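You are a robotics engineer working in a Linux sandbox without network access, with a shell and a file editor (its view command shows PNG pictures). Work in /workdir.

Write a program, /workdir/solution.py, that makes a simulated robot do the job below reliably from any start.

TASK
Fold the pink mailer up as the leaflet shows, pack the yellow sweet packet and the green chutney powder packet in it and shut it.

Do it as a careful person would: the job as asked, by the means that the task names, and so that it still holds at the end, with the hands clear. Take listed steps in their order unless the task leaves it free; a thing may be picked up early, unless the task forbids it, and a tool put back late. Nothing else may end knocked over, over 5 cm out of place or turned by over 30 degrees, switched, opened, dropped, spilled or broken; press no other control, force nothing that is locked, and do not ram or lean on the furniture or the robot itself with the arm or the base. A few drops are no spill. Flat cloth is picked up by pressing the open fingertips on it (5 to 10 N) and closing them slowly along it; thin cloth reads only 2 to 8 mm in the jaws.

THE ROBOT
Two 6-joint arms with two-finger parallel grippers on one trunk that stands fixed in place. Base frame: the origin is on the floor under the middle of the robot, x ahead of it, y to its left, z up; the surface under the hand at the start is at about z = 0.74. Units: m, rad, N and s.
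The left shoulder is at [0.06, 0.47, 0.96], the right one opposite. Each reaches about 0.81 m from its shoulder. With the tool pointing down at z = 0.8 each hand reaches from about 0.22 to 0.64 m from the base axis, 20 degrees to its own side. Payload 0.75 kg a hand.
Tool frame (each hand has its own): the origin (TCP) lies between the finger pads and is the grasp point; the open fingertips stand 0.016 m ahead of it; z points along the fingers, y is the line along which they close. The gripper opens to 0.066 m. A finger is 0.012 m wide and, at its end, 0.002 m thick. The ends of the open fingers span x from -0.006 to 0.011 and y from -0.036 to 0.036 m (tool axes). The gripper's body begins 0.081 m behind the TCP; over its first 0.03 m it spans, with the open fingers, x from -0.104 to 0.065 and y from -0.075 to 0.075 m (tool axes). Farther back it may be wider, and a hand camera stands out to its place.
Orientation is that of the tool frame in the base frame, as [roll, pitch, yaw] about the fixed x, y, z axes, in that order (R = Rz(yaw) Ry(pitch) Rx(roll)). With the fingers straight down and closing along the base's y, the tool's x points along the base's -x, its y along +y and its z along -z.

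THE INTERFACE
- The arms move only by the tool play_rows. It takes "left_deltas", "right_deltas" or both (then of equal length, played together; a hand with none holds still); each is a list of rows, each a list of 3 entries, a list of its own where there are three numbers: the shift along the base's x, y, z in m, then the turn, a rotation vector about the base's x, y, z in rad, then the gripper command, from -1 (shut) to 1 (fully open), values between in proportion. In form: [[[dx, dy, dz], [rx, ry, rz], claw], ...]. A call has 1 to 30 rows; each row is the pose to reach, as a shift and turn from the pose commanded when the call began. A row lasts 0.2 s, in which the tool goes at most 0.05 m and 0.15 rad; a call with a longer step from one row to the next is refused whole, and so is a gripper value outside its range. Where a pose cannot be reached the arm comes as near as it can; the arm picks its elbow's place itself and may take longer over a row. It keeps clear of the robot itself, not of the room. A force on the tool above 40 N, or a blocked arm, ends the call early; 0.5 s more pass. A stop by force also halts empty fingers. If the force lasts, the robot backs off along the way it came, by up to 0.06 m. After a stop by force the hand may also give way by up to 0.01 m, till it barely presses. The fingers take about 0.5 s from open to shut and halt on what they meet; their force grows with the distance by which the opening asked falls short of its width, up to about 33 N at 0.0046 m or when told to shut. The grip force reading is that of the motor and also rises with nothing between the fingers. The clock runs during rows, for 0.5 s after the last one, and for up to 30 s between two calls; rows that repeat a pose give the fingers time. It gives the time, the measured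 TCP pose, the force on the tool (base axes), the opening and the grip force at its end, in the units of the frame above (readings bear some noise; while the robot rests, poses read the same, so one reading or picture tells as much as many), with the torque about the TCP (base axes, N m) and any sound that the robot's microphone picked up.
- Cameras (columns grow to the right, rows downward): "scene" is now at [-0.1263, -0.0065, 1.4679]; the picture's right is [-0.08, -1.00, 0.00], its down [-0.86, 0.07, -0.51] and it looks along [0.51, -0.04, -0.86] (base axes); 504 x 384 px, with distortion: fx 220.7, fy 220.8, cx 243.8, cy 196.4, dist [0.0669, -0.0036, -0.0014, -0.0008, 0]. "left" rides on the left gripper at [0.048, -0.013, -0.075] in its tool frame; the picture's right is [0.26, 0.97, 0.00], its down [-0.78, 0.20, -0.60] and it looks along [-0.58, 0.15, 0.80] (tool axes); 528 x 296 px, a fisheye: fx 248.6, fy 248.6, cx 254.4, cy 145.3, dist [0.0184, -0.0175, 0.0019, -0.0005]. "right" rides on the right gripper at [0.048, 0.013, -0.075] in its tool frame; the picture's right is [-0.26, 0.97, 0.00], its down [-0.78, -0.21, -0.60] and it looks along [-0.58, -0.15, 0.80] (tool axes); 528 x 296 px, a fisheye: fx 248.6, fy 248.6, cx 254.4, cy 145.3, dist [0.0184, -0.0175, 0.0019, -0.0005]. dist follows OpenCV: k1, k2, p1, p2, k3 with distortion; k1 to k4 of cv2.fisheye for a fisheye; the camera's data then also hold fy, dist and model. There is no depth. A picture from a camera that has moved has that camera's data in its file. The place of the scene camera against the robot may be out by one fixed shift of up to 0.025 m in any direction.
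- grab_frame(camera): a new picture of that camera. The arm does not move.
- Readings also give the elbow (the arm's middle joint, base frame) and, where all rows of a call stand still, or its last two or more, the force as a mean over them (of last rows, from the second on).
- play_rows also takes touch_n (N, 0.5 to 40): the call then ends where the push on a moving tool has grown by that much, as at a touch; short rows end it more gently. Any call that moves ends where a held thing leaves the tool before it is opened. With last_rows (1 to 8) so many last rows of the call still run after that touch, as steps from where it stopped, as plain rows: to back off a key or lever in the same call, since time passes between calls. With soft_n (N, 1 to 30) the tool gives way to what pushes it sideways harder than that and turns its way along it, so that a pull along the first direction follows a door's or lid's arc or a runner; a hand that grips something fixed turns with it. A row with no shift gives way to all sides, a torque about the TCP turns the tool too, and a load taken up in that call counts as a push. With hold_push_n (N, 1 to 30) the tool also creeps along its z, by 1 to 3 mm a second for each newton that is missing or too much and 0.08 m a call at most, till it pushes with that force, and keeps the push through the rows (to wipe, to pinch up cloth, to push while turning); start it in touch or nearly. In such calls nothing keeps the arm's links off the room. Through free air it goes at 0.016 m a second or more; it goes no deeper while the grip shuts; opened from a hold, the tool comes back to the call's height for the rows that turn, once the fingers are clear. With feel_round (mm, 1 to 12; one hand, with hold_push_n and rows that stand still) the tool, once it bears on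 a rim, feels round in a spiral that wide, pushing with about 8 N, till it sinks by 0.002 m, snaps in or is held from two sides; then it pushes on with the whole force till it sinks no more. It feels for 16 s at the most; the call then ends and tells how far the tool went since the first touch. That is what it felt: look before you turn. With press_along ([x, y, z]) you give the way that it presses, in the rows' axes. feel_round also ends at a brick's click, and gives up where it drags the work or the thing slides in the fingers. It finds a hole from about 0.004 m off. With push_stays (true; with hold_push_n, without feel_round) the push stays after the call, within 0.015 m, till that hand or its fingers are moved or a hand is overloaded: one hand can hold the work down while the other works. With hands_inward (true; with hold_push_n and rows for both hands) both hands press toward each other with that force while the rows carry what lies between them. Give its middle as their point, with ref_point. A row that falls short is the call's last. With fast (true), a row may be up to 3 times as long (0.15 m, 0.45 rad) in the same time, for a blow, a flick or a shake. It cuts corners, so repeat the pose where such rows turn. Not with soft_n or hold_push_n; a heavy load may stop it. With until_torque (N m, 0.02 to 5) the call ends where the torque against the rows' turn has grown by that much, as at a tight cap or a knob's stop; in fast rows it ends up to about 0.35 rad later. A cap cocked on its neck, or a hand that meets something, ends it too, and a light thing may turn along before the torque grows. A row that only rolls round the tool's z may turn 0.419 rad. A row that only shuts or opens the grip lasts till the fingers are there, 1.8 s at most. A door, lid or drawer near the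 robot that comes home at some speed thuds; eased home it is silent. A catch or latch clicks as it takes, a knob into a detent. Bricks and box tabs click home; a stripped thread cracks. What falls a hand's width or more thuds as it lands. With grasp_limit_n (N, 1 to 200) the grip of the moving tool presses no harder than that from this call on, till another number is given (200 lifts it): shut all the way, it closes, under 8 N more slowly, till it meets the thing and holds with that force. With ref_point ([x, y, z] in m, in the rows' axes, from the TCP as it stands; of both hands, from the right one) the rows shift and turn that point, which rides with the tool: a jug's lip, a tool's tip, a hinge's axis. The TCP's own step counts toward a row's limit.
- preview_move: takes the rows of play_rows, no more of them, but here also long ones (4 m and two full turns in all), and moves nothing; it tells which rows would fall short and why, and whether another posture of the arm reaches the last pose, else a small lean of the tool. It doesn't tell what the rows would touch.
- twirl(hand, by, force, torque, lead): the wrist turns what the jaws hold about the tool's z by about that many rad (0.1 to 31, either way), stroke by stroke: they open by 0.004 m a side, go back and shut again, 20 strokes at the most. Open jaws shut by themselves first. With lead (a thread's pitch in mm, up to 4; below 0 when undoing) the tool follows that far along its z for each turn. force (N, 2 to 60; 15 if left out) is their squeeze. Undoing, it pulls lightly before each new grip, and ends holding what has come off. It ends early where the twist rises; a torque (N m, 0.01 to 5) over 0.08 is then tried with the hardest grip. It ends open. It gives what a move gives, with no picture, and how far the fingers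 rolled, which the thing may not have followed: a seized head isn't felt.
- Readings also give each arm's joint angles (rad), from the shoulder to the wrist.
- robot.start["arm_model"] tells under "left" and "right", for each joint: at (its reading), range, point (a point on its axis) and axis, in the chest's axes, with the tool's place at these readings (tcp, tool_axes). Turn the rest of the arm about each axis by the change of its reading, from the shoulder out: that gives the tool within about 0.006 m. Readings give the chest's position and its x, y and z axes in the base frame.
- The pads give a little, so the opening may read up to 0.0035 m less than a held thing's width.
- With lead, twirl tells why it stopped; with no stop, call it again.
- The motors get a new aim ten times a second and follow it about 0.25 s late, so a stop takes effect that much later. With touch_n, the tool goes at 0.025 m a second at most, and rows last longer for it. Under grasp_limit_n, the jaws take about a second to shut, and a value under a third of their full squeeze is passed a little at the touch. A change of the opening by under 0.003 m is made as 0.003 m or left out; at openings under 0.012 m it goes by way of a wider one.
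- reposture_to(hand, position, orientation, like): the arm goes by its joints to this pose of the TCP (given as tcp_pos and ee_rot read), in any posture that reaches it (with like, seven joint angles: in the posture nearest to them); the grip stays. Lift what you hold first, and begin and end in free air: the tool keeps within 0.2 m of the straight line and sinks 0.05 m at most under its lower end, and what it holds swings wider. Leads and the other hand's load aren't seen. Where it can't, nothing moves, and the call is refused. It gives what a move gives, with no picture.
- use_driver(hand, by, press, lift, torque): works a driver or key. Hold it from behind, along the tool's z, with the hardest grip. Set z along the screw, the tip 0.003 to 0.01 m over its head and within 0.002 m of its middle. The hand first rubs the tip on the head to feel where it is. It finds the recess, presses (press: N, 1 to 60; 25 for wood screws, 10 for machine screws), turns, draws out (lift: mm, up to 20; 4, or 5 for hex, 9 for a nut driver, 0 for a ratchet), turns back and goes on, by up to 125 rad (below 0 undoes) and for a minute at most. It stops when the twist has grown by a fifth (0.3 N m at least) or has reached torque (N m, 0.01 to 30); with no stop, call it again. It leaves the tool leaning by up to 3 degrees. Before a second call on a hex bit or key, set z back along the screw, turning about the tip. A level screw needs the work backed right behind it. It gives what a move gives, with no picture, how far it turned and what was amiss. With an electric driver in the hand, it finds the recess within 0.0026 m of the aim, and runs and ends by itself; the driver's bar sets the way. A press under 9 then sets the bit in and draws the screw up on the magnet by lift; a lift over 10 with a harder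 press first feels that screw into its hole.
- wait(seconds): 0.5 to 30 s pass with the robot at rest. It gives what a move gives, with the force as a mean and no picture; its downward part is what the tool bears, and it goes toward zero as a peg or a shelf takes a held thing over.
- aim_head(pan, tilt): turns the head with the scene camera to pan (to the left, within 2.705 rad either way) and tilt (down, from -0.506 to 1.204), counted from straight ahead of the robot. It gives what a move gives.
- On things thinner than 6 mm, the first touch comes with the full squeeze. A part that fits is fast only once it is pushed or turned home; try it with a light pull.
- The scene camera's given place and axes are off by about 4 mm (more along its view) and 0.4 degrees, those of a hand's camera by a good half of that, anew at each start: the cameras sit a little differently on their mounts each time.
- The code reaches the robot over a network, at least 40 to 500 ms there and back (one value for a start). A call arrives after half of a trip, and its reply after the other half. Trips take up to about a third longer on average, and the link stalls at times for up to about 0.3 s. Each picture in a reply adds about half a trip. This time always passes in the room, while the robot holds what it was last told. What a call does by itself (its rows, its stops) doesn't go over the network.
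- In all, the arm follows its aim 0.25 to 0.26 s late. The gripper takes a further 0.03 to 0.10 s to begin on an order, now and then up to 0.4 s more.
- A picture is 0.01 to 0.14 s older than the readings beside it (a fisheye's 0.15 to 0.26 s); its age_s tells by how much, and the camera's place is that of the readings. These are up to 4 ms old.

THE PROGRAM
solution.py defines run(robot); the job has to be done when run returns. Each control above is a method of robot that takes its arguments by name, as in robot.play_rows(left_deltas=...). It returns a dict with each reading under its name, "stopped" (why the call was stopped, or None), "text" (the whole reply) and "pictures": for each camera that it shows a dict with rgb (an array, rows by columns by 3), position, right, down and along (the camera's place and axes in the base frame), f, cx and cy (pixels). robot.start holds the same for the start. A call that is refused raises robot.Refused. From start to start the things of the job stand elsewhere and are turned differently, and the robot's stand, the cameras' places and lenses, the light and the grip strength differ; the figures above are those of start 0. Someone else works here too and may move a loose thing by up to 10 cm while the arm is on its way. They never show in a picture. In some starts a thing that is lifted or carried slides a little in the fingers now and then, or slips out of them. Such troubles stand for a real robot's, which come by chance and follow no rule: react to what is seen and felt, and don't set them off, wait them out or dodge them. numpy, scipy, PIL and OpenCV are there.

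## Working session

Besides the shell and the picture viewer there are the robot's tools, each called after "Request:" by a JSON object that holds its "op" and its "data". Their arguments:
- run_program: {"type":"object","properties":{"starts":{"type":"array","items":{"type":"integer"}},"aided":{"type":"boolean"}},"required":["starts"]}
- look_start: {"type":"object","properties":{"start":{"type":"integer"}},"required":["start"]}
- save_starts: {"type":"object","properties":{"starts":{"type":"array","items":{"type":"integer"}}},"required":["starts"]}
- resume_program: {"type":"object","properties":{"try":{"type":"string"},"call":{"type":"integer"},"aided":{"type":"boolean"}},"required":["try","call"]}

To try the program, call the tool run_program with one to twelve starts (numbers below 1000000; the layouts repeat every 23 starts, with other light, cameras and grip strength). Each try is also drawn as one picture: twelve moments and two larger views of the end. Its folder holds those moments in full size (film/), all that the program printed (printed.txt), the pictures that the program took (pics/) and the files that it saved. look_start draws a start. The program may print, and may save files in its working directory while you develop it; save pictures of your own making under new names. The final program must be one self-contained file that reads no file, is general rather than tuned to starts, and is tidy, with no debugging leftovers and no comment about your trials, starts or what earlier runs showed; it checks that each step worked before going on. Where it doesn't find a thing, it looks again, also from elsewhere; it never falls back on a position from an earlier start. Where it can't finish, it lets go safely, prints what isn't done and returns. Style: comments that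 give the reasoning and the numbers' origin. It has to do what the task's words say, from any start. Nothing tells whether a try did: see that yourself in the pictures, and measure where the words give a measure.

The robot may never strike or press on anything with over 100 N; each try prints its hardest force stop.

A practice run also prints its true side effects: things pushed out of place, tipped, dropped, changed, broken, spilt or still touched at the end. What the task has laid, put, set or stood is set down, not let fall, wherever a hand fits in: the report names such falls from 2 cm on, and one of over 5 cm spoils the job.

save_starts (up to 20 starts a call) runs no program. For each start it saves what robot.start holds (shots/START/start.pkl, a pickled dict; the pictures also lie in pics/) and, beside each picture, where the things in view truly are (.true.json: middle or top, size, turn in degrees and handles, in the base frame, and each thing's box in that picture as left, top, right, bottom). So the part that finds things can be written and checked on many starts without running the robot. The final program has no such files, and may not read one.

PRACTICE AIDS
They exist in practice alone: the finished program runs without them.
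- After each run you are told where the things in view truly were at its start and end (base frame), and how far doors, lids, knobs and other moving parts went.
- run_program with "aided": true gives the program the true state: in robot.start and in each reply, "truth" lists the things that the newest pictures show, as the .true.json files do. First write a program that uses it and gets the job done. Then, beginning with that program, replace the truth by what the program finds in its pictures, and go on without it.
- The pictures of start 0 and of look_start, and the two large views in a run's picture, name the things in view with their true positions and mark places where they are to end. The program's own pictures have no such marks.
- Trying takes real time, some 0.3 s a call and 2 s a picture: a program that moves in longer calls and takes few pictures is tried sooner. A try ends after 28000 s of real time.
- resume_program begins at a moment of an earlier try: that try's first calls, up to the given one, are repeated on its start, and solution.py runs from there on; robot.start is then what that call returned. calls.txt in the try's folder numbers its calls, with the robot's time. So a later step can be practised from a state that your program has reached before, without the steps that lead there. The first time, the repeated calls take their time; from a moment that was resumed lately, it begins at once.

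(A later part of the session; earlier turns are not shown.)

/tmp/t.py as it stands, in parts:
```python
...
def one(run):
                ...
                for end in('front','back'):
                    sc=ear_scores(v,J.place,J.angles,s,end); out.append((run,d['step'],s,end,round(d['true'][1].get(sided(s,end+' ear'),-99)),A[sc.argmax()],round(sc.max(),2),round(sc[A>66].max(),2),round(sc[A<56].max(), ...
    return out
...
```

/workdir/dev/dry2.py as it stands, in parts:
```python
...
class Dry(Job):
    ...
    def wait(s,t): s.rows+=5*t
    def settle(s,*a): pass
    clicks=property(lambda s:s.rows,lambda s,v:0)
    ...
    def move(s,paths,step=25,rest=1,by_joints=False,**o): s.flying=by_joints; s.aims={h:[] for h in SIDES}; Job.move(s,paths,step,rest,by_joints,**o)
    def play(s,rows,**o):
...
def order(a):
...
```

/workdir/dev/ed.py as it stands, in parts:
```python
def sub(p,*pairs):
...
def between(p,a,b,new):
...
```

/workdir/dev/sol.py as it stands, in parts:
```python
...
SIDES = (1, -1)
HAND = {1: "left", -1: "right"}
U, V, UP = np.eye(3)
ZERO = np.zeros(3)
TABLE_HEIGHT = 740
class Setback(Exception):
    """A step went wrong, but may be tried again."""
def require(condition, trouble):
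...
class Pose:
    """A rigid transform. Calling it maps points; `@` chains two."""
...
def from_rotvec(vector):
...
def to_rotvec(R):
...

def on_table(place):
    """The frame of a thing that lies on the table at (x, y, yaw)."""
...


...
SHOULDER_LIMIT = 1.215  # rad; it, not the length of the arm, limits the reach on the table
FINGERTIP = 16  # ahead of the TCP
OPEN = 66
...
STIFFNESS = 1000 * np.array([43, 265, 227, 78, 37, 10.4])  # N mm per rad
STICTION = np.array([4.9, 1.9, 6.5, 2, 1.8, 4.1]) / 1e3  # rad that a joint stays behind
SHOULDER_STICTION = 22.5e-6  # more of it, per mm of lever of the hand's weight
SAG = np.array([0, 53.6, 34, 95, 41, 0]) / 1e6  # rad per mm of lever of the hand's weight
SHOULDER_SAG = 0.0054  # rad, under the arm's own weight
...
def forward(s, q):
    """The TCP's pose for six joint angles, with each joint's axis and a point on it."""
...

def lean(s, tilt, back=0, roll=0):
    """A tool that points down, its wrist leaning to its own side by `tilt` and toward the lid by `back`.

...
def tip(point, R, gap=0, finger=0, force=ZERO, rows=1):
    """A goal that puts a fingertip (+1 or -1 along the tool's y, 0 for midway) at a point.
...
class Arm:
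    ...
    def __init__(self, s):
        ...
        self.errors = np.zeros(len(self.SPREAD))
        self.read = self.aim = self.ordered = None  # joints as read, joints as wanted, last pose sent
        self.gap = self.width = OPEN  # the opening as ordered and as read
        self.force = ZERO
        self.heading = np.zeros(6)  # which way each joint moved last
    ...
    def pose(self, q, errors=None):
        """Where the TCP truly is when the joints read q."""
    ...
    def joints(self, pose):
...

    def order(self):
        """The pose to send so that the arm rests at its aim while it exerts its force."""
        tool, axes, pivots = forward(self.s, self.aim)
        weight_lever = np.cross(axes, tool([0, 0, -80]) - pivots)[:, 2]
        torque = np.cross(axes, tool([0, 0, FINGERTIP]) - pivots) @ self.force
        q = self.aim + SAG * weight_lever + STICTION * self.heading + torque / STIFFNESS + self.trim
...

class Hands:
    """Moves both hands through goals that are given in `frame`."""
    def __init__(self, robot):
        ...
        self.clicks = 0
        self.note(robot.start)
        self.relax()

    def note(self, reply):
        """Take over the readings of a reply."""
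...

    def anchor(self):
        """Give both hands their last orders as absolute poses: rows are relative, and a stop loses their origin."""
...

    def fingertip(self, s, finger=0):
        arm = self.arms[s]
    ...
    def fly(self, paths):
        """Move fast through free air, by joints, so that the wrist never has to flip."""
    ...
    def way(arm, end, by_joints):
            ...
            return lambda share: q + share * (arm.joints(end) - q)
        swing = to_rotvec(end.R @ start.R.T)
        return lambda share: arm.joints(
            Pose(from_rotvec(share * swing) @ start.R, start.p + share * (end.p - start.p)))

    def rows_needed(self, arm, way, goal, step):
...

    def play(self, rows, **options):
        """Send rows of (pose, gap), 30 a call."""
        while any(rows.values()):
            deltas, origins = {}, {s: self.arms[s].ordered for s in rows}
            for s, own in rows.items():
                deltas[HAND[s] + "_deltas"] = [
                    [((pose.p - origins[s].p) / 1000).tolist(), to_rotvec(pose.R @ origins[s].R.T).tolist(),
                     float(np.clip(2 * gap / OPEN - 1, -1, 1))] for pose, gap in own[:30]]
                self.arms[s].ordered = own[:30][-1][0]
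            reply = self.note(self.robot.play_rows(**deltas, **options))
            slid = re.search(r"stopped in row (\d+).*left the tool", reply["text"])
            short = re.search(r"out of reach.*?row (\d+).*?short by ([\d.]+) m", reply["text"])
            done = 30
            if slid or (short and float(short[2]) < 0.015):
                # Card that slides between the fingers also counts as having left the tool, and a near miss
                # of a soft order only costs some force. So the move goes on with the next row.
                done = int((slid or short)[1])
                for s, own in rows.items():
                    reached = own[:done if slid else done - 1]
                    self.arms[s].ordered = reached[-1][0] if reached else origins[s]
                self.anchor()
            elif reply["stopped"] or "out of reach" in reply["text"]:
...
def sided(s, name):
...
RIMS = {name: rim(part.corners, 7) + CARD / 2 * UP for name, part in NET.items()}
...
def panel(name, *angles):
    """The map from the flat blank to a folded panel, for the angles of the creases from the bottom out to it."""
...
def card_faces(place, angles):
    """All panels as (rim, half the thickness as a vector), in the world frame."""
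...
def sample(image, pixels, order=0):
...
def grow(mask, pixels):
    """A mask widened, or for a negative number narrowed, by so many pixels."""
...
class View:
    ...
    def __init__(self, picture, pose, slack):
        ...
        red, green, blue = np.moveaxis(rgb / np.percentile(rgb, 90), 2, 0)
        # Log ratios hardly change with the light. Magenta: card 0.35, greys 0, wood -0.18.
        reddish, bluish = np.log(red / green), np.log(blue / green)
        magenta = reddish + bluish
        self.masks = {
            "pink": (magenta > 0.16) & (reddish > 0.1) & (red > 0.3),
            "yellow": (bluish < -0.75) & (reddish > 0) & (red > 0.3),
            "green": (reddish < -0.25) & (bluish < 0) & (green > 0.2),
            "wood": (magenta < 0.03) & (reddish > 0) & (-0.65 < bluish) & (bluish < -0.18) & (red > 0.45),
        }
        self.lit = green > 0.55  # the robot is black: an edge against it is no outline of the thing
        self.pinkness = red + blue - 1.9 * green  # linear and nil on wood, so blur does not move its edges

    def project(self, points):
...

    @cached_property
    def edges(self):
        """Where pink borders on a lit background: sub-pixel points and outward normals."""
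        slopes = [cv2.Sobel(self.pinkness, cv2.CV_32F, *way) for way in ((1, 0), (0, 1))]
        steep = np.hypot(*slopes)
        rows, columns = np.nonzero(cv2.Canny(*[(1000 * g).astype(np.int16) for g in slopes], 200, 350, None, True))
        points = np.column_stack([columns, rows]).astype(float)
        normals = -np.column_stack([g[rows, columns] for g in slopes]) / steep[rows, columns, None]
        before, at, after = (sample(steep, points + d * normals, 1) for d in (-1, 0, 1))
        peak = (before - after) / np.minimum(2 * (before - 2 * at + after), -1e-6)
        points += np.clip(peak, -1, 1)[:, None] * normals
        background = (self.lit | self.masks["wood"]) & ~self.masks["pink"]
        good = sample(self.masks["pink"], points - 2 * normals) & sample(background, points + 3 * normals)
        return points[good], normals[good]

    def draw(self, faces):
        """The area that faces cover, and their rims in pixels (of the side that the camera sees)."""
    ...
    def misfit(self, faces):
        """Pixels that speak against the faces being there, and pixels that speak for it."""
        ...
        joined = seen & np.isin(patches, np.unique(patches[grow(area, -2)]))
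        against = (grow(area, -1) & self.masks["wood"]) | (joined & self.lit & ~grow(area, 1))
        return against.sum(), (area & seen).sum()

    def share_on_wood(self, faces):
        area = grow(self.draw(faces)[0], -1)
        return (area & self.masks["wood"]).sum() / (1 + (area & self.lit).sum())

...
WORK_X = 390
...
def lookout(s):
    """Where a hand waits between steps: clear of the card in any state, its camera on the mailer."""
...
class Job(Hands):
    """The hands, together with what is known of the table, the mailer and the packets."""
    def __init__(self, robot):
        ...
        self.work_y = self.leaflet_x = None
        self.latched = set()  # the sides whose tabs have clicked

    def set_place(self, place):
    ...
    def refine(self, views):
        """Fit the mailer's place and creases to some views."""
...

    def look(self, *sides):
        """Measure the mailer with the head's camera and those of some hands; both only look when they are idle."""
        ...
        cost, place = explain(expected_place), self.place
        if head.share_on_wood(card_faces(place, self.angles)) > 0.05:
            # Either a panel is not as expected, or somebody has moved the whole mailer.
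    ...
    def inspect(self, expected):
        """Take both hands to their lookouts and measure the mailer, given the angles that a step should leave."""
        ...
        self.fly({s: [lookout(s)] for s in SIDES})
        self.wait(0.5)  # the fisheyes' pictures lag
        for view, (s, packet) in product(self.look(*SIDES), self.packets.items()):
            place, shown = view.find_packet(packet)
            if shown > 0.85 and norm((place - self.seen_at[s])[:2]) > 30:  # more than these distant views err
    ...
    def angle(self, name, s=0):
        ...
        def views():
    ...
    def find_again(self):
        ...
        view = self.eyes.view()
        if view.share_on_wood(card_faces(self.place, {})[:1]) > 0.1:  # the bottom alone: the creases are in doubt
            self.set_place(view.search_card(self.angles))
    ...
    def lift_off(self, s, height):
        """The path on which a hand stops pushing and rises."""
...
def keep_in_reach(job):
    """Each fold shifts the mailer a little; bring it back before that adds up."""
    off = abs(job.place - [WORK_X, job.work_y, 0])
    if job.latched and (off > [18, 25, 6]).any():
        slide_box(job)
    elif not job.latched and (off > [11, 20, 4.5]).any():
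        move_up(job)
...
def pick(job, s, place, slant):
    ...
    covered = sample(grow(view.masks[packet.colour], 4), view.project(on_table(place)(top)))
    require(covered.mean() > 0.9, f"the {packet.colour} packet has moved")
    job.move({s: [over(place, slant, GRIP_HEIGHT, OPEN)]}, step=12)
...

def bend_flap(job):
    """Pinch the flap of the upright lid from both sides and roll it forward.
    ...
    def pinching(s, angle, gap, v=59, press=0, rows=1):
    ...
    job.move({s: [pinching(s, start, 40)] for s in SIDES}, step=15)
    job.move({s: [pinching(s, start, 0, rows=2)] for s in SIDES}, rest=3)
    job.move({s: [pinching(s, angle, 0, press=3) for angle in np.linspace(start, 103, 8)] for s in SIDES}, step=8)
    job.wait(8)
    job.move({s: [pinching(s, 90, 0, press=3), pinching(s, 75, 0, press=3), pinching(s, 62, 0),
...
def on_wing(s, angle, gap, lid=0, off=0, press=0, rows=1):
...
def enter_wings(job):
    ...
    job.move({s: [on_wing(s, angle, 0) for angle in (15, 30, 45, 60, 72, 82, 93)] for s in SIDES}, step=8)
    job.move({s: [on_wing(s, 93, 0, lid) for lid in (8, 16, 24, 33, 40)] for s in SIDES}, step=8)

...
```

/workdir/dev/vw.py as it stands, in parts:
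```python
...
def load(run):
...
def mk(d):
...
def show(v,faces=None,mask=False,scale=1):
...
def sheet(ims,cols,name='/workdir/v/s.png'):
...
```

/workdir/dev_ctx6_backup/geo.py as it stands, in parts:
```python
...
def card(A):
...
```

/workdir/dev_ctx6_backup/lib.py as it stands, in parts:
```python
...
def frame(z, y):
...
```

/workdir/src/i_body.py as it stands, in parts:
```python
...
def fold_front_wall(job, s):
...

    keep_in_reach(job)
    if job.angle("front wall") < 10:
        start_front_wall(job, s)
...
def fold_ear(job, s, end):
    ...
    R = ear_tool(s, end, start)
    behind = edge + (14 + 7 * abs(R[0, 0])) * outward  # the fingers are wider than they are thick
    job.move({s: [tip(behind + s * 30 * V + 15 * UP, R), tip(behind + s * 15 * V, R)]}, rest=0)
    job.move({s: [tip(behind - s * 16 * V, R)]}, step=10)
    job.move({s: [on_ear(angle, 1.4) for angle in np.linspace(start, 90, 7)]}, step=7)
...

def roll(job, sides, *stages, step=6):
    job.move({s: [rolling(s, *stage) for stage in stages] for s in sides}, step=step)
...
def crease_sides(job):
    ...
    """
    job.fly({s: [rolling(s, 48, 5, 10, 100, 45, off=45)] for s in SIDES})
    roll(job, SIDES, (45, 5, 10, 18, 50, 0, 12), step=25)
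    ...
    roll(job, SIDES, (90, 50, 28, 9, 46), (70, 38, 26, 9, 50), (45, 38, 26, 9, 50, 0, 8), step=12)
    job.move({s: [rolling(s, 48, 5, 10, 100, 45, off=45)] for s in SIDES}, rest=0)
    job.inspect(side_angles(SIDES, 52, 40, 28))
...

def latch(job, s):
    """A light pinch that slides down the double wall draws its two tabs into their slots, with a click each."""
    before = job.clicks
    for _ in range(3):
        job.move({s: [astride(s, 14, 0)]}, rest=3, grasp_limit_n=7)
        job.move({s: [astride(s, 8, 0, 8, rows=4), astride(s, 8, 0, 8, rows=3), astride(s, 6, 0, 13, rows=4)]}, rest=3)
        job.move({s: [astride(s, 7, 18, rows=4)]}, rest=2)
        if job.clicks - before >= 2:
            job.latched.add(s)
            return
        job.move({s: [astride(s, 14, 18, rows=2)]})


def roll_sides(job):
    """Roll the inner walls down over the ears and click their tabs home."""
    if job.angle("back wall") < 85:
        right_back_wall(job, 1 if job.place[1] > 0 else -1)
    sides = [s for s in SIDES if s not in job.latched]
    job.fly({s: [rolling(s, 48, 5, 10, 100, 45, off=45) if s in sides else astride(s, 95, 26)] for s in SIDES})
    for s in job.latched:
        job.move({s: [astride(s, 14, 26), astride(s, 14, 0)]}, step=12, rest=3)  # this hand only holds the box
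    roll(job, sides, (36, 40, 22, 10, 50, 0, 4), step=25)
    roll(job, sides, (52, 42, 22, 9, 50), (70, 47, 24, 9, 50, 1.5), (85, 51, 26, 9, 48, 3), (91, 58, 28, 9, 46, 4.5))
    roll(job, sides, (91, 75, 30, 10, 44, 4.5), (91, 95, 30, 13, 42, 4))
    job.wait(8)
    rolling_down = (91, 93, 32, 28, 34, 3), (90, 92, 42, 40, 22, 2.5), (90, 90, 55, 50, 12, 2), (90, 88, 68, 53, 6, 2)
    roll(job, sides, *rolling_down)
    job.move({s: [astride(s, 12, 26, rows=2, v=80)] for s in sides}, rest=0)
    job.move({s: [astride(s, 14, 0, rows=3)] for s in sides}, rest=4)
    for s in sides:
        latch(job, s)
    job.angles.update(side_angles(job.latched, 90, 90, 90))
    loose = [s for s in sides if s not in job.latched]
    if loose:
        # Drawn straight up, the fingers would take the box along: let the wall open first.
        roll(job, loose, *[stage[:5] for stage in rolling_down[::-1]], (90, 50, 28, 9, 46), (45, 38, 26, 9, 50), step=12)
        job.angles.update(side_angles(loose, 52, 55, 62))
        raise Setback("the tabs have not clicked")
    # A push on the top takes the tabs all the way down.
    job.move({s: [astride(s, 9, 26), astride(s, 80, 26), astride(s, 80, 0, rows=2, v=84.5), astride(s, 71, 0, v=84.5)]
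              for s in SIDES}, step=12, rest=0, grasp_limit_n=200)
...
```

View /workdir/v/s.png

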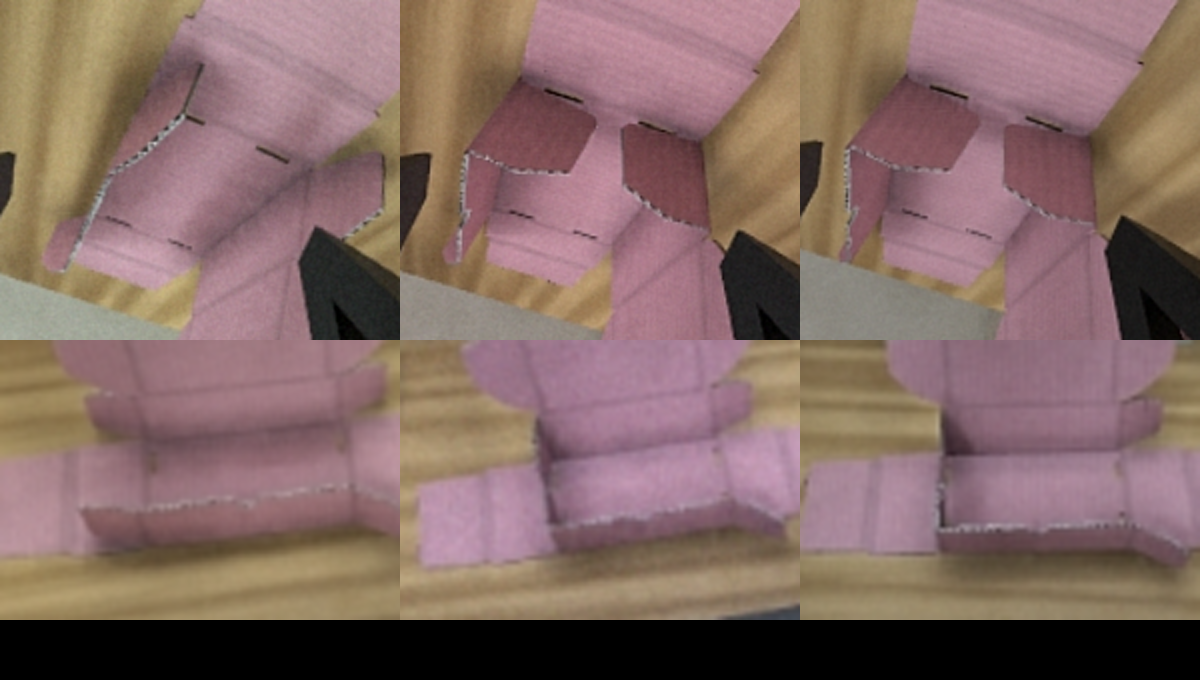

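```bash
cd /workdir && sed -i "s/m=v.masks\['pink'\]; v.lines=.*/rgb=cv2.GaussianBlur(v.picture['rgb'].astype(np.float32)+4,(0,0),0.8); g=np.log(rgb[...,0]\/rgb[...,1]); v.lines=cv2.morphologyEx(cv2.GaussianBlur(g,(0,0),1),cv2.MORPH_BLACKHAT,np.ones((9,9),np.uint8))/; s/round(sc.max(),2),round(sc\[A>66\].max(),2),round(sc\[A<56\].max(),2)/round(sc.max(),3),round(sc[A>66].max(),3),round(sc[A<56].max(),3)/" /tmp/t.py && cat >> /tmp/t.py <<'EOF'
for end in('front','back'):
    print(end,'err in',np.percentile([r[5]-r[4] for r in R if r[3]==end and r[4]>60],[0,5,50,95,100]),'err out',np.percentile([r[5]-r[4] for r in R if r[3]==end and r[4]<60],[0,5,50,80,95,100]))
EOF
python3 /tmp/t.py
```

```text
front 1 in 32 found [94. 94. 96. 96. 96.] hi [0.061  0.0661 0.0775] lo [0.0095 0.0158 0.018 ]
front 1 out 25 hi [0.006  0.0086 0.01  ]
front -1 in 16 found [ 96.  96.  96.  98. 100.] hi [0.063  0.0655 0.0735] lo [0.009  0.0125 0.014 ]
front -1 out 41 hi [0.005 0.008 0.009]
back 1 in 32 found [84. 88. 92. 96. 98.] hi [0.053  0.0612 0.0715] lo [0.012  0.0188 0.024 ]
back 1 out 25 hi [0.006  0.0152 0.019 ]
back -1 in 16 found [88. 90. 93. 96. 96.] hi [0.065 0.073 0.08 ] lo [0.0095 0.019  0.021 ]
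back -1 out 41 hi [0.005 0.012 0.029]
[('066_start62', 7, 1, 'front', 20, np.int64(20), np.float32(0.177), np.float32(0.006), np.float32(0.177)), ('066_start62', 7, 1, 'front', 20, np.int64(22), np.float32(0.163), np.float32(0.009), np.float32(0.163)), ('066_start62', 7, 1, 'front', 20, np.int64(22), np.float32(0.181), np.float32(0.007), np.float32(0.181))]
front err in [2. 3. 4. 6. 6.] err out [-4. -3. -2.  0.  0.  2.]
back err in [3. 4. 5. 6. 7.] err out [-6.  -3.  -1.   1.  64.5 88. ]
```

```bash
cd /workdir && awk '/^== 15/{f=1} f' runs/066_start64/log.txt | sed -E 's/ lbe[^ ]+ .* liw[-0-9\/]+ mis/ mis/' | cut -c1-170 | grep -v "settle\|inspect\|withdraw\|step_aside" | head -52
```

```text
== 15 bend the flap @403 t=934
404 bend_flap:11 L(57,151,208) e(1,1,-1) F3 g40 R(57,-149,210) e(0,1,1) F3 g40 
405 bend_flap:12 L(56,59,210) e(0,0,1) F4 g40 R(54,-58,210) e(-2,1,2) F3 g40 
406 bend_flap:13 L(56,59,209) e(0,0,0) F3 g2 R(55,-58,210) e(-1,1,1) F5 g2 bw=90 M=(395,2,-3) G=(402,-27,-3,12,0)
407 bend_flap:14 L(24,59,165) e(1,0,-1) F7 g2 R(23,-57,164) e(1,2,-2) F4 g2 l=1 lw=2 f=103 M=(398,2,-2) Y=(399,34,-2,14,0) G=(405,-28,-2,12,0)
408 wait 8 M=(399,2,-2)
409 bend_flap:16 L(27,150,189) e(2,0,-1) F4 g24 R(26,-150,190) e(1,0,-1) F4 g24 lw=8 f=61 M=(399,1,-2)
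414 LOOK (399.1,2.0,-2.3) err(0.5,0.5,-0.1) bw89 l1 f8/61 lw8 rw0 mis 116/11609 69/11991 432/2427 3.3s 
PRINT Trying to bend the flap: the flap has not stayed bent.
423 LOOK (398.4,2.1,-2.3) err(-0.1,0.7,-0.1) bw89 l1 f10/61 lw9 rw0 mis 118/11826 62/11734 430/2424 2.1s 
424 bend_flap:11 L(50,150,207) e(-1,0,-1) F3 g40 R(51,-150,209) e(0,0,1) F3 g40 
425 bend_flap:12 L(52,58,209) e(1,-1,1) F4 g40 R(50,-58,208) e(-1,1,0) F4 g40 bw=89
426 bend_flap:13 L(53,58,208) e(2,-1,-0) F4 g0 R(51,-58,208) e(1,1,0) F3 g0 
427 bend_flap:14 L(26,61,163) e(3,2,-3) F5 g0 R(26,-60,165) e(4,-1,-1) F9 g0 rw=-4 l=2 lw=-3 f=124 M=(399,2,-2)
428 wait 8 f=125
429 bend_flap:16 L(26,152,190) e(0,2,-0) F3 g24 R(27,-151,191) e(1,-1,1) F3 g24 rw=-1 lw=3 f=74 Y=(400,35,-3,14,0) G=(406,-27,-2,12,0)
434 LOOK (399.5,2.8,-2.5) err(0.9,0.4,-0.4) bw89 l2 f5/74 lw4 rw-1 mis 249/11869 123/11507 438/2388 3.4s 
PRINT Trying to bend the flap: the flap has not stayed bent.
443 LOOK (398.9,3.0,-2.6) err(0.3,0.6,-0.4) bw89 l2 f6/74 lw4 rw-1 mis 253/11596 60/11617 436/2392 1.7s 
444 bend_flap:11 L(52,149,209) e(-1,-1,-0) F2 g40 R(54,-150,208) e(1,0,-1) F3 g40 
445 bend_flap:12 L(52,58,209) e(0,-1,0) F4 g40 R(52,-58,210) e(0,1,1) F4 g40 bw=90
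446 bend_flap:13 L(53,58,208) e(0,-1,-1) F3 g0 R(54,-57,209) e(1,2,0) F3 g0 
447 bend_flap:14 L(25,61,164) e(3,2,-2) F6 g0 R(25,-60,164) e(2,-1,-2) F7 g0 rw=-5 l=3 lw=-6 f=126 M=(400,2,-2)
448 wait 8 
449 bend_flap:16 L(24,149,189) e(-1,-1,-1) F4 g24 R(26,-151,191) e(1,-1,1) F5 g24 rw=-1 l=2 lw=0 f=76 Y=(400,35,-2,14,0)
454 LOOK (399.1,3.2,-2.5) err(-0.5,0.7,-0.3) bw90 l1 f68/76 lw2 rw0 mis 258/12079 180/11706 588/2170 1.7s 
== 16 shut the lid @454 t=1080
455 enter_wings:3 L(52,152,195) e(-1,0,0) F3 g40 R(54,-145,167) e(1,-1,0) F4 g42 
456 enter_wings:4 L(52,122,138) e(-2,1,1) F2 g40 R(55,-113,110) e(0,-1,0) F3 g42 
457 enter_wings:5 L(53,122,137) e(-1,1,-1) F2 g2 R(56,-112,110) e(1,0,0) F6 g2 rw=3 l=0 lw=3
458 enter_wings:7 L(11,73,140) e(-4,-4,2) F8 g2 R(31,-84,111) e(7,-6,2) F5 g2 rw=96 l=-2 lw=82 f=74 M=(394,-8,4) Y=(391,24,4,15,0) G=(403,-36,4,12,0)
459 enter_wings:8 L(-26,72,96) e(-3,-6,2) F4 g2 R(9,-81,81) e(6,-3,3) F4 g2 rw=97 l=36 lw=87 f=73 M=(397,-5,4) Y=(393,27,3,14,0) G=(405,-34,4,12,0)
460 tuck_flap:20 L(-26,75,93) e(-3,-5,1) F5 g2 R(4,-81,74) e(2,-1,-4) F3 g12 rw=87 l=37 M=(394,-2,2) Y=(392,30,1,14,0) G=(402,-31,2,12,0)
461 tuck_flap:22 L(-26,75,93) e(-3,-5,0) F3 g2 R(-52,-115,147) e(0,2,1) F3 g12 l=38 f=67 M=(393,-2,0) Y=(391,30,0,14,0) G=(400,-31,0,12,0)
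462 tuck_flap:23 L(-26,76,92) e(-3,-5,0) F4 g2 R(-55,1,179) e(-2,1,-0) F4 g0 bw=91
463 tuck_flap:24 L(-26,76,92) e(-3,-4,0) F5 g2 R(-50,-2,146) e(1,-2,-1) F2 g0 
464 tuck_flap:25 L(-27,77,89) e(-4,-3,-3) F1 g10 R(-49,-2,146) e(1,-2,-1) F1 g0 rw=86 l=32 lw=86 f=73
465 tuck_flap:26 L(-65,123,151) e(-1,1,0) F3 g11 R(-49,-2,146) e(1,-2,-1) F3 g0 f=74
466 tuck_flap:27 L(31,130,140) e(1,0,0) F4 g66 R(-49,-2,146) e(1,-2,-1) F2 g0 rw=85 l=31 f=76
468 LOOK (391.9,-1.6,0.2) err(-0.7,0.0,0.1) bw92 l31 f75 lw89/86 rw89/85 mis 94/14283 30/839 0.2s 
469 tuck_flap:30 L(60,35,95) e(-1,1,0) F5 g66 R(-49,3,146) e(1,-2,-1) F2 g0 l=30 lw=85 f=77
470 tuck_flap:31 L(49,5,87) e(6,4,3) F4 g66 R(-49,3,146) e(1,-2,-1) F3 g0 rw=84 f=78 M=(389,-2,1) Y=(387,31,0,14,0)
471 tuck_flap:32 L(39,1,82) e(1,1,2) F8 g66 R(-53,-1,111) e(4,-1,1) F3 g0 rw=87 l=38 lw=87 f=111 M=(379,-2,5) Y=(375,30,4,14,0)
472 tuck_flap:33 L(36,-3,83) e(-1,-3,4) F7 g66 R(-39,-4,96) e(5,-4,1) F6 g0 rw=88 l=41 lw=88 f=132
476 tuck_flap:35 L(35,0,79) e(1,0,3) F8 g66 R(-48,3,79) e(-1,3,3) F2 g0 l=45 f=134 M=(370,-1,6) Y=(366,31,5,14,0)
477 tuck_flap:36 L(34,1,77) e(2,1,4) F7 g66 R(-55,4,70) e(-4,4,3) F3 g0 l=50 f=129
478 tuck_flap:37 L(36,6,64) e(6,6,-6) F6 g66 R(-88,-27,102) e(-3,3,2) F4 g0 rw=87 l=35 lw=87 f=103 M=(351,-17,16) Y=(340,13,16,14,0)
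479 tuck_flap:39 L(42,8,63) e(15,8,1) F9 g66 l=34 f=105 M=(349,-18,17) Y=(338,12,17,14,0)
480 wait 12 f=104
481 tuck_flap:41 L(21,170,141) e(1,0,1) F3 g66 rw=85 l=31 lw=86 f=109 M=(342,-18,19) Y=(330,12,19,14,0)
486 LOOK (382.7,-8.4,-2.3) err(24.1,12.2,-28.4) bw85/90 l33/20 f70/79 lw89/51 rw91/54 mis 5427/10334 1177/10137 243/1042 14.5s G=(378,-47,28,12,0)
PRINT Trying to shut the lid: the lid stands ajar.
```

```bash
cd /workdir && cat > /tmp/t2.py <<'EOF'
import sys; sys.path.insert(0,'/workdir/dev')
from vw import *
D=[d for d in load('066_start64') if d['n'] in(412,413,414)]
F=card_faces(*D[0]['true'][:2])
ims=[show(mk(d),F) for d in D[:2]]
v=mk(D[2]); c=v.project(on_table(D[2]['place'])([0,0,130])).astype(int)
ims+=[cv2.resize(show(v,mask=m)[c[1]-49:c[1]+49,c[0]-88:c[0]+88],None,fx=3,fy=3) for m in(0,1)]
sheet(ims,2)
for a in(8,30,45,61,75): print(a,[tuple(map(int,mk(d).misfit(card_faces(D[0]['true'][0],D[0]['true'][1]|{'flap':a})))) for d in D])
EOF
python3 /tmp/t2.py; for d in runs/059* runs/066*; do awk '/^== 15/{f=1} /^== 16/{f=0} f&&/LOOK/{for(i=1;i<=NF;i++) if($i~/^f-?[0-9]/) printf "%s ",$i}' $d/log.txt; done
```

```text
8 [(138, 11604), (149, 11993), (425, 2434)]
30 [(138, 11608), (149, 12007), (501, 2344)]
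45 [(138, 11616), (149, 12032), (578, 2223)]
61 [(138, 11677), (149, 12109), (580, 2217)]
75 [(138, 11597), (149, 11958), (580, 2217)]
f61 f61 f59 f55 f58 f55 f62 f59 f57 f59 f58 f8/61 f10/61 f5/74 f6/74 f68/76 
```

View /workdir/v/s.png

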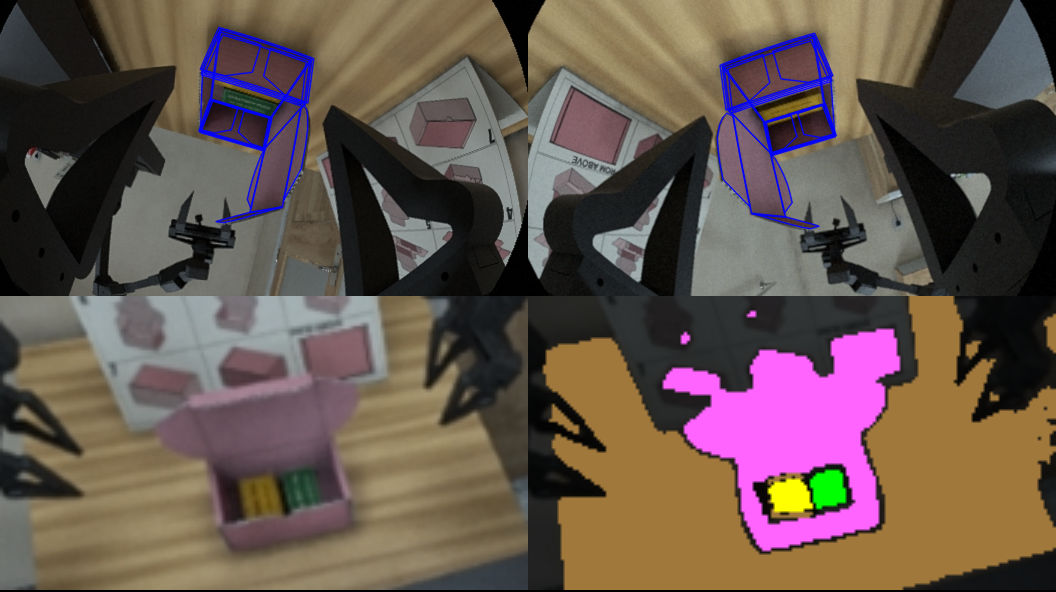

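```bash
cd /workdir && cat > /tmp/t.py <<'EOF'
import sys,glob,os; sys.path.insert(0,'/workdir/dev')
from vw import *
from multiprocessing import Pool
def one(run):
    out=[]; D=load(run)
    for k,d in enumerate(D[:-2]):
        if not d.get('true') or (d['step'] or 0)<3 or d['s']!=1 or D[k+1]['s']!=-1 or D[k+2]['s']!=0: continue
        vs=[mk(e) for e in D[k:k+3]]; J=object.__new__(Job); J.place,J.angles=d['true'][0],{n:a for n,a in d['true'][1].items() if n in d['angles']}; J.refine(vs); F=card_faces(J.place,J.angles)
        row=[]
        for v in vs:
            a,b=v.misfit(F); area=grow(v.draw(F)[0],-1); grey=v.lit&~grow(v.masks['pink']|v.masks['yellow']|v.masks['green'],2)&~v.masks['wood']
            row+=[a/b,(area&grey).sum()/b,(area&grey).sum()]
        out.append((run,d['step'],d['n'],row))
    return out
runs=[f.split('/')[1] for f in sorted(glob.glob('runs/0[56][69]*/views.pkl'))]
with Pool(8) as P: R=sum(P.map(one,runs),[])
np.set_printoptions(suppress=True,linewidth=200)
for st in range(3,17):
    A=np.array([r[3] for r in R if r[1]==st]); print(st,len(A),np.round(A.max(0),3))
print([(r[0],r[1],r[2],r[3][2],r[3][5]) for r in R if max(r[3][2],r[3][5])>200][:12])
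EOF
python3 /tmp/t.py
```

```text
3 17 [  0.005   0.      2.      0.003   0.      6.      0.063   0.029 156.   ]
4 22 [0.022 0.    1.    0.076 0.    5.    0.057 0.    1.   ]
5 20 [0.074 0.    7.    0.159 0.    9.    0.096 0.    0.   ]
6 22 [0.003 0.    2.    0.07  0.    8.    0.115 0.    0.   ]
7 20 [ 0.001  0.001 21.     0.001  0.     3.     0.105  0.     0.   ]
8 16 [0.  0.  1.  0.  0.  1.  0.1 0.  0. ]
9 16 [  0.      0.      0.      0.002   0.006 103.      0.103   0.      0.   ]
10 16 [  0.002   0.004  75.      0.002   0.006 113.      0.109   0.      0.   ]
11 22 [ 0.002  0.001 21.     0.002  0.     1.     0.127  0.002 12.   ]
12 31 [0.003 0.    2.    0.002 0.    1.    0.143 0.001 7.   ]
13 13 [ 0.023  0.004 58.     0.011  0.     0.     0.183  0.     0.   ]
14 14 [0.017 0.001 8.    0.009 0.    2.    0.201 0.    0.   ]
15 16 [ 0.013  0.001 16.     0.007  0.003 36.     0.306  0.     0.   ]
16 16 [ 0.079  0.001  9.     0.036  0.007 72.     0.262  0.001  1.   ]
[]
```

```bash
cd /workdir && cp -r src /tmp/src_066 && cat dev/ed.py && cat > /tmp/e.py <<'EOF'
import sys; sys.path.insert(0,'/workdir/dev')
from ed import *
sub('a_geo','''def on_table(place):''','''def between(start, end, share):
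    """The pose that lies a share of the straight way from one to another."""
    return Pose(from_rotvec(share * to_rotvec(end.R @ start.R.T)) @ start.R, start.p + share * (end.p - start.p))


def on_table(place):''')
sub('b_arm','''def lean(s, tilt, back=0, roll=0):''','''def order(s, aim, force=ZERO, heading=np.zeros(6), trim=0):
    """The pose to send so that the joints rest at `aim` while the fingertips exert a force."""
    tool, axes, pivots = forward(s, aim)
    weight_lever = np.cross(axes, tool([0, 0, -80]) - pivots)[:, 2]
    torque = np.cross(axes, tool([0, 0, FINGERTIP]) - pivots) @ force
    q = aim + SAG * weight_lever + STICTION * heading + torque / STIFFNESS + trim
    q[1] += SHOULDER_SAG + SHOULDER_STICTION * abs(weight_lever[1]) * heading[1]
    q[1] = min(q[1], SHOULDER_LIMIT)
    return forward(s, q)[0]


def lean(s, tilt, back=0, roll=0):''',
'''        self.read = self.aim = self.ordered = None  # joints as read, joints as wanted, last pose sent
        self.gap = self.width = OPEN  # the opening as ordered and as read
''','''        self.read = self.aim = None  # the joints as read and as wanted
        self.width = self.gap = OPEN  # the opening as read and as wanted
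        self.ordered, self.ordered_gap = None, OPEN  # what the robot was told last
''',
'''        self.note(robot.start)
        self.relax()
''','''        self.adrift = False
        self.note(robot.start)
        self.take_bearings(SIDES)
        self.anchor()
        self.relax()
''',
'''        swing = to_rotvec(end.R @ start.R.T)
        return lambda share: arm.joints(
            Pose(from_rotvec(share * swing) @ start.R, start.p + share * (end.p - start.p)))
''','''        return lambda share: arm.joints(between(start, end, share))
''')
between('b_arm','    def order(self):','class Hands:','''    def order(self):
        return order(self.s, self.aim, self.force, self.heading, self.trim)


''')
between('b_arm','    def anchor(self):','    def fingertip(','''    def take_bearings(self, sides):
        """Rows count from the last order, which a stop replaces by one that holds the arm where it is.

        That order can be worked out to 2 mm, which will do till the hands are in free air again.
        """
        for s in sides:
            self.arms[s].ordered = order(s, self.arms[s].read)
        self.adrift = True

    def anchor(self):
        """Make the rows' origin exact by giving both hands their last orders as absolute poses."""
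        for s, arm in self.arms.items():
            reply = self.note(self.robot.reposture_to(
                hand=HAND[s], position=((arm.ordered.p + TABLE_HEIGHT * UP) / 1000).tolist(),
                orientation=Rotation.from_matrix(arm.ordered.R).as_euler("xyz").tolist()))
            if reply["stopped"]:
                self.take_bearings([s])
                raise Setback(reply["stopped"])
        self.adrift = False

    def relax(self):
        """Drop the aims of an unfinished move: both hands stop pushing and rest where they are."""
        for arm in self.arms.values():
            arm.aim, arm.gap = arm.read, arm.ordered_gap
            arm.force, arm.heading, arm.trim = ZERO, np.zeros(6), np.zeros(6)
        self.play({s: [(between(arm.ordered, arm.order(), k / 3), arm.gap) for k in (1, 2, 3)]
                   for s, arm in self.arms.items()})

''')
between('b_arm','    def play(self, rows','    def settle(','''    def play(self, rows, **options):
        """Send rows of (pose, gap), 30 a call."""
        while any(rows.values()):
            deltas = {HAND[s] + "_deltas": [self.arms[s].row(*row) for row in own[:30]] for s, own in rows.items()}
            reply = self.note(self.robot.play_rows(**deltas, **options))
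            cut = re.search(r"(?:stopped in|out of reach.*?) row (\\d+)", reply["text"])
            done = int(cut[1]) if cut else 30
            for s, own in rows.items():
                self.arms[s].ordered, self.arms[s].ordered_gap = own[:done][-1]
            if reply["stopped"]:
                self.take_bearings(rows)
                # Card that slides between the fingers also counts as having left them: the steps check for themselves.
                require("left the tool" in reply["stopped"], reply["stopped"])
            elif cut:
                self.take_bearings(rows)
                short = re.search(r"short by ([\\d.]+) m", reply["text"])
                require(short and float(short[1]) < 0.015, "a pose is out of reach")  # less only costs some force
                self.anchor()
            rows = {s: own[done:] for s, own in rows.items()}

''')
sub('b_arm','''        return order(self.s, self.aim, self.force, self.heading, self.trim)
''','''        return order(self.s, self.aim, self.force, self.heading, self.trim)

    def row(self, pose, gap):
        """An order in the form of `play_rows`."""
        return [((pose.p - self.ordered.p) / 1000).tolist(), to_rotvec(pose.R @ self.ordered.R.T).tolist(),
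                float(np.clip(2 * gap / OPEN - 1, -1, 1))]
''')
# ---- seeing
sub('d_see','''        # Log ratios hardly change with the light. Magenta: card 0.35, greys 0, wood -0.18.
''','''        # Log ratios hardly change with the light. Magenta: card 0.35, greys 0, wood -0.18.
        # Bluish: wood -0.3, the yellow packet -1.1, or -0.7 where it shines.
''','(bluish < -0.75)','(bluish < -0.6)','(-0.65 < bluish)','(-0.6 < bluish)',
'''        self.pinkness = red''','''        self.reddish = reddish
        self.pinkness = red''',
'''    def draw(self, faces):''','''    @cached_property
    def cut_edges(self):
        """How clearly each pixel lies on a cut edge of the card, which shows as a thin grey line on the pink."""
        return cv2.morphologyEx(cv2.GaussianBlur(self.reddish, (0, 0), 1), cv2.MORPH_BLACKHAT, np.ones((9, 9), np.uint8))

    @cached_property
    def background(self):
        """Where there is surely no card. From the head, grey proves nothing: the robot's platform may hide card."""
        if self.picture["model"] != "fisheye":
            return self.masks["wood"]
        things = self.masks["pink"] | self.masks["yellow"] | self.masks["green"]
        return self.masks["wood"] | (self.lit & ~grow(things, 2))

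    def draw(self, faces):''',
'''        against = (grow(area, -1) & self.masks["wood"]) |''','''        against = (grow(area, -1) & self.background) |''',
'''    def share_on_wood(self, faces):
        area = grow(self.draw(faces)[0], -1)
        return (area & self.masks["wood"]).sum()''','''    def share_astray(self, faces):
        """The share of the faces that falls on background."""
        area = grow(self.draw(faces)[0], -1)
        return (area & self.background).sum()''',
'''        background = (self.lit | self.masks["wood"]) & ~self.masks["pink"]
        good = sample(self.masks["pink"], points - 2 * normals) & sample(background, points + 3 * normals)''',
'''        beyond = (self.lit | self.masks["wood"]) & ~self.masks["pink"]
        good = sample(self.masks["pink"], points - 2 * normals) & sample(beyond, points + 3 * normals)''')
# ---- job
sub('f_job','''        self.latched = set()  # the sides whose tabs have clicked
''','''        self.boxed = False  # whether all four walls are finished
''','head.share_on_wood','head.share_astray','view.share_on_wood','view.share_astray',
'''    def look(self, *sides):''','''    def trace_ear(self, view, s, end):
        """Measure an ear by its upper edge: in front of other card, its outline does not show."""
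        name, wall = sided(s, f"{end} ear"), self.angle(f"{end} wall")
        edge = RIMS[name][(abs(RIMS[name][:, :2]) > [102, 95]).all(axis=1)]

        def clarity(angles):
            return sample(view.cut_edges, view.project(self.frame(panel(name, *angles)(edge))), 1).mean()

        best = max(product((wall - 2, wall, wall + 2), range(-36, 121, 2)), key=clarity)
        if clarity(best) > 0.04:  # an edge gives 0.05 or more, shadows and creases 0.03 at most
            self.angles[name] = best[1]

    def look(self, *sides):''',
'''        self.wait(0.5)  # the fisheyes' pictures lag
        for view, (s, packet) in product(self.look(*SIDES), self.packets.items()):
''','''        if self.adrift:
            self.anchor()
        self.wait(0.5)  # the fisheyes' pictures lag
        views = self.look(*SIDES)
        for s, view in zip(SIDES, views):
            require(view.share_astray(card_faces(self.place, self.angles)) < 0.06, "the mailer's shape is unclear")
            for end in ("front", "back"):
                if self.angle(f"{end} wall") > 60 and self.angle("outer wall", s) < 15:
                    self.trace_ear(view, s, end)
        for view, (s, packet) in product(views, self.packets.items()):
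''')
sub('g_setup','if job.latched and','if job.boxed and','not job.latched','not job.boxed')
sub('h_packets','job.latched','job.boxed','covered.mean() > 0.9','covered.mean() > 0.8')
sub('k_run','job.latched','job.boxed')
# ---- body
sub('i_body','''    behind = edge + (14 + 7 * abs(R[0, 0])) * outward  # the fingers are wider than they are thick
''','''    behind = edge + 21 * outward  # any nearer, the fingers' taper would jam on the ear's edge
''','''tip(behind - s * 16 * V, R)''','''tip(behind - s * 14 * V, R)''',
'''def roll(job, sides, *stages, step=6):''','''def before_rolling(s):
    return rolling(s, 48, 5, 10, 100, 45, off=45)


def roll(job, sides, *stages, step=6):''',
'''    job.fly({s: [rolling(s, 48, 5, 10, 100, 45, off=45)] for s in SIDES})''','''    job.fly({s: [before_rolling(s)] for s in SIDES})''',
'''    job.move({s: [rolling(s, 48, 5, 10, 100, 45, off=45)] for s in SIDES}, rest=0)''','''    job.move({s: [before_rolling(s)] for s in SIDES}, rest=0)''')
t=open('/workdir/src/i_body.py').read(); t=t[:t.index('def latch(job, s):')]+'''def latch(job, s):
    """A light pinch that slides down the double wall draws its two tabs into their slots; tells if both clicked."""
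    before = job.clicks
    for _ in range(3):
        job.move({s: [astride(s, 14, 0)]}, rest=3, grasp_limit_n=7)
        job.move({s: [astride(s, 8, 0, 8, rows=4), astride(s, 8, 0, 8, rows=3), astride(s, 6, 0, 13, rows=4)]}, rest=3)
        job.move({s: [astride(s, 7, 18, rows=4)]}, rest=2)
        if job.clicks - before >= 2:
            return True
        job.move({s: [astride(s, 14, 18, rows=2)]})
    return False


def roll_down(job, sides):
    """Roll inner walls down over the ears and get their tabs into the slots."""
    job.fly({s: [before_rolling(s) if s in sides else astride(s, 95, 26)] for s in SIDES})
    for s in set(SIDES) - set(sides):
        job.move({s: [astride(s, 14, 26), astride(s, 14, 0)]}, step=12, rest=3)  # this hand only holds the box
    roll(job, sides, (36, 40, 22, 10, 50, 0, 4), step=25)
    roll(job, sides, (52, 42, 22, 8, 50), (70, 47, 24, 8, 50, 1.5), (85, 51, 26, 7, 48, 3), (91, 58, 28, 7, 46, 4.5))
    roll(job, sides, (91, 75, 30, 9, 44, 4.5), (91, 95, 30, 13, 42, 4))
    job.wait(4)
    roll(job, sides, (91, 93, 32, 28, 34, 3), (90, 92, 42, 40, 22, 2.5), (90, 90, 55, 50, 12, 2), (90, 88, 68, 53, 6, 2))
    job.wait(6)
    job.move({s: [astride(s, 14, 0, rows=4)] for s in sides}, rest=4)
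    for s in sides:
        job.angles.update(side_angles([s], *((90, 80, 100) if latch(job, s) else (52, 57, 50))))
    # Drawn straight up, the fingers would take a wall along that has not caught: they leave the way it opens.
    way_out = (66, 14, 5, 32), (58, 36, 22, 45), (62, 52, 36, 52), (77, 74, 46, 52)
    job.move({s: [tip([4, s * v, w], side_tool(s, tilt), gap, -s, rows=3) for v, w, tilt, gap in way_out] for s in SIDES},
             step=12, rest=0)
    job.move({s: [before_rolling(s)] for s in SIDES}, rest=0, grasp_limit_n=200)
    job.inspect({})


def press_home(job, s):
    """A push on the wall's top takes the tabs all the way down; the fingertips lie across it, so as not to slip off."""
    def on_top(w, press=0):
        return tip([0, s * 86, w], lean(s, 0, -22, 90), force=-press * UP)

    job.fly({s: [on_top(100)]})
    job.move({s: [on_top(72)]}, step=12)
    job.move({s: [on_top(66), on_top(66, 17)]}, step=5, rest=5)
    job.move({s: job.lift_off(s, 35)}, rest=0)
    job.fly({s: [lookout(s)]})


def roll_sides(job):
    """Close both double walls."""
    def loose():
        return [s for s in SIDES if job.angle("outer wall", s) < 80]

    if loose():
        if job.angle("back wall") < 85:
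            right_back_wall(job, 1 if job.place[1] > 0 else -1)
        roll_down(job, loose())
    require(not loose(), "the tabs have missed their slots")
    for s in SIDES:
        press_home(job, s)
    job.inspect(side_angles(SIDES, 90, 90, 90))
    require(not loose(), "a side has sprung open")
    job.boxed = True


'''
open('/workdir/src/i_body.py','w').write(t)
# ---- lid
sub('j_lid','''def bend_flap(job):''','''def require_pinched(job, what):
    """Card reads 2 mm in the jaws."""
    require(min(arm.width for arm in job.arms.values()) > 0.9, f"the jaws have missed {what}")


def bend_flap(job):''',
'''for s in SIDES}, rest=3)
    job.move({s: [pinching(s, angle''','''for s in SIDES}, rest=3)
    require_pinched(job, "the flap")
    job.move({s: [pinching(s, angle''')
between('j_lid','''    keep_in_reach(job)
    job.fly({s: [tip([20, s * 200''','''    job.move({s: [on_wing(s, 93, 0, lid) for''','''    start, tipped = {s: job.angle("wing", s) for s in SIDES}, job.angle("lid")
    gap = 40 if max(start.values()) < 70 else 16  # a wing that is already in stands close to the side wall
    job.fly({s: [tip([20, s * 200, 170], lean(s, 50), gap), on_wing(s, start[s], gap, tipped, 65)] for s in SIDES})
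    job.move({s: [on_wing(s, start[s], gap, tipped)] for s in SIDES}, step=15)
    job.move({s: [on_wing(s, start[s], 0, tipped, rows=2)] for s in SIDES}, rest=3)
    require_pinched(job, "a wing")
    job.set_place([WORK_X + 2, job.work_y, 0])  # the pinch also pulls the box back into place
    job.move({s: [on_wing(s, angle, 0) for angle in np.linspace(start[s], 93, 8)] for s in SIDES}, step=8)
''')
EOF
python3 /tmp/e.py && grep -n "share_on_wood\|latched" src/*.py; cat src/e_eyes.py | sed -n 1,200p | grep -n "misfit"; cat > src/zz.py <<'EOF'
LAST=12; RESUME=['066']
Job.boxed=False; Job.adrift=False
EOF
./mk2 z_dev zz; grep -h "== 12\|== 7 \|== 15" runs/066_start{52,58,62,64}/log.txt; cat dev/dry2.py | head -40
```

```text
def sub(p,*pairs):
    t=open('/workdir/src/'+p+'.py').read()
    for a,b in zip(pairs[::2],pairs[1::2]):
        assert a in t,(p,a); t=t.replace(a,b)
    open('/workdir/src/'+p+'.py','w').write(t)
def between(p,a,b,new):
    t=open('/workdir/src/'+p+'.py').read(); i=t.index(a); j=t.index(b,i+1) if b else len(t)
    open('/workdir/src/'+p+'.py','w').write(t[:i]+new+t[j:])
41:            against, agreeing = view.misfit(faces)
== 7 fold the left ears @208 t=397
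== 12 roll the sides in @314 t=694
== 7 fold the left ears @213 t=452
== 12 roll the sides in @319 t=768
== 7 fold the left ears @178 t=320
== 7 fold the left ears @209 t=433
== 12 roll the sides in @315 t=748
== 15 bend the flap @403 t=934
import sys,pickle,json,inspect; sys.path.insert(0,'/workdir/dev')
import sol; from sol import *
from scipy.spatial import ConvexHull
import geo
from functools import lru_cache
@lru_cache(None)
def parts(s,g):
    H=geo.hand(HAND[s],g); return {k:(np.vstack([P,((P[:,None]+P[None])/2)[np.triu_indices(len(P),1)]]),ConvexHull(P).equations) for k,P in H.items()}
DENSE={n:geo.dense(np.c_[np.array(p.corners,float),np.full(len(p.corners),1.3)],7) for n,p in NET.items()}
def cardpts(place,A):
    poses={'bottom':on_table(place)}
    for n in CREASES: poses[n]=poses[NET[n].parent]@bend(n,A.get(n,0))
    return np.vstack([poses[n](DENSE[n]) for n in NET]),np.concatenate([[n]*len(DENSE[n]) for n in NET])
def sd(E,Q): return (Q@E[:,:3].T+E[:,3]).max(1)
ab=lambda n:''.join(w[0] for w in n.split())
class Fake:
    def __init__(s,k): s.start=pickle.load(open(f'/workdir/shots/{k}/start.pkl','rb'))
    def grab_frame(s,camera): return s.start
class Dry(Job):
    rows=0; on=True; every=2; lim=6
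    def anchor(s): pass
    def wait(s,t): s.rows+=5*t
    def settle(s,*a): pass
    clicks=property(lambda s:s.rows,lambda s,v:0)
    def look(s,*a,**k): s.trueplace=s.place; return []
    def move(s,paths,step=25,rest=1,by_joints=False,**o): s.flying=by_joints; s.aims={h:[] for h in SIDES}; Job.move(s,paths,step,rest,by_joints,**o)
    def play(s,rows,**o):
        N=len(next(iter(rows.values()))); s.rows+=N+4; W={}
        def flag(k,v,lim):
            if v<lim: W[k]=min(W.get(k,1e9),v)
        if s.on and s.place is not None: C,names=cardpts(s.place,s.angles)
        for i in range(N):
            P={}
            for h,a in s.arms.items():
                if h in rows:
                    o_,g=rows[h][i]; flag(f'{HAND[h][0]}STEP',50-norm(o_.p-a.ordered.p),1); flag(f'{HAND[h][0]}TURN',150-1000*norm(to_rotvec(o_.R@a.ordered.R.T)),3); a.ordered=o_
                    P[h]=a.pose(s.aims[h][min(i,len(s.aims[h])-1)]),parts(h,2*int(g/2))
                else: P[h]=a.pose(a.aim),parts(h,2*int(a.gap/2))
            if not s.on or ((N-1-i)%s.every): continue
            for h in rows:
```

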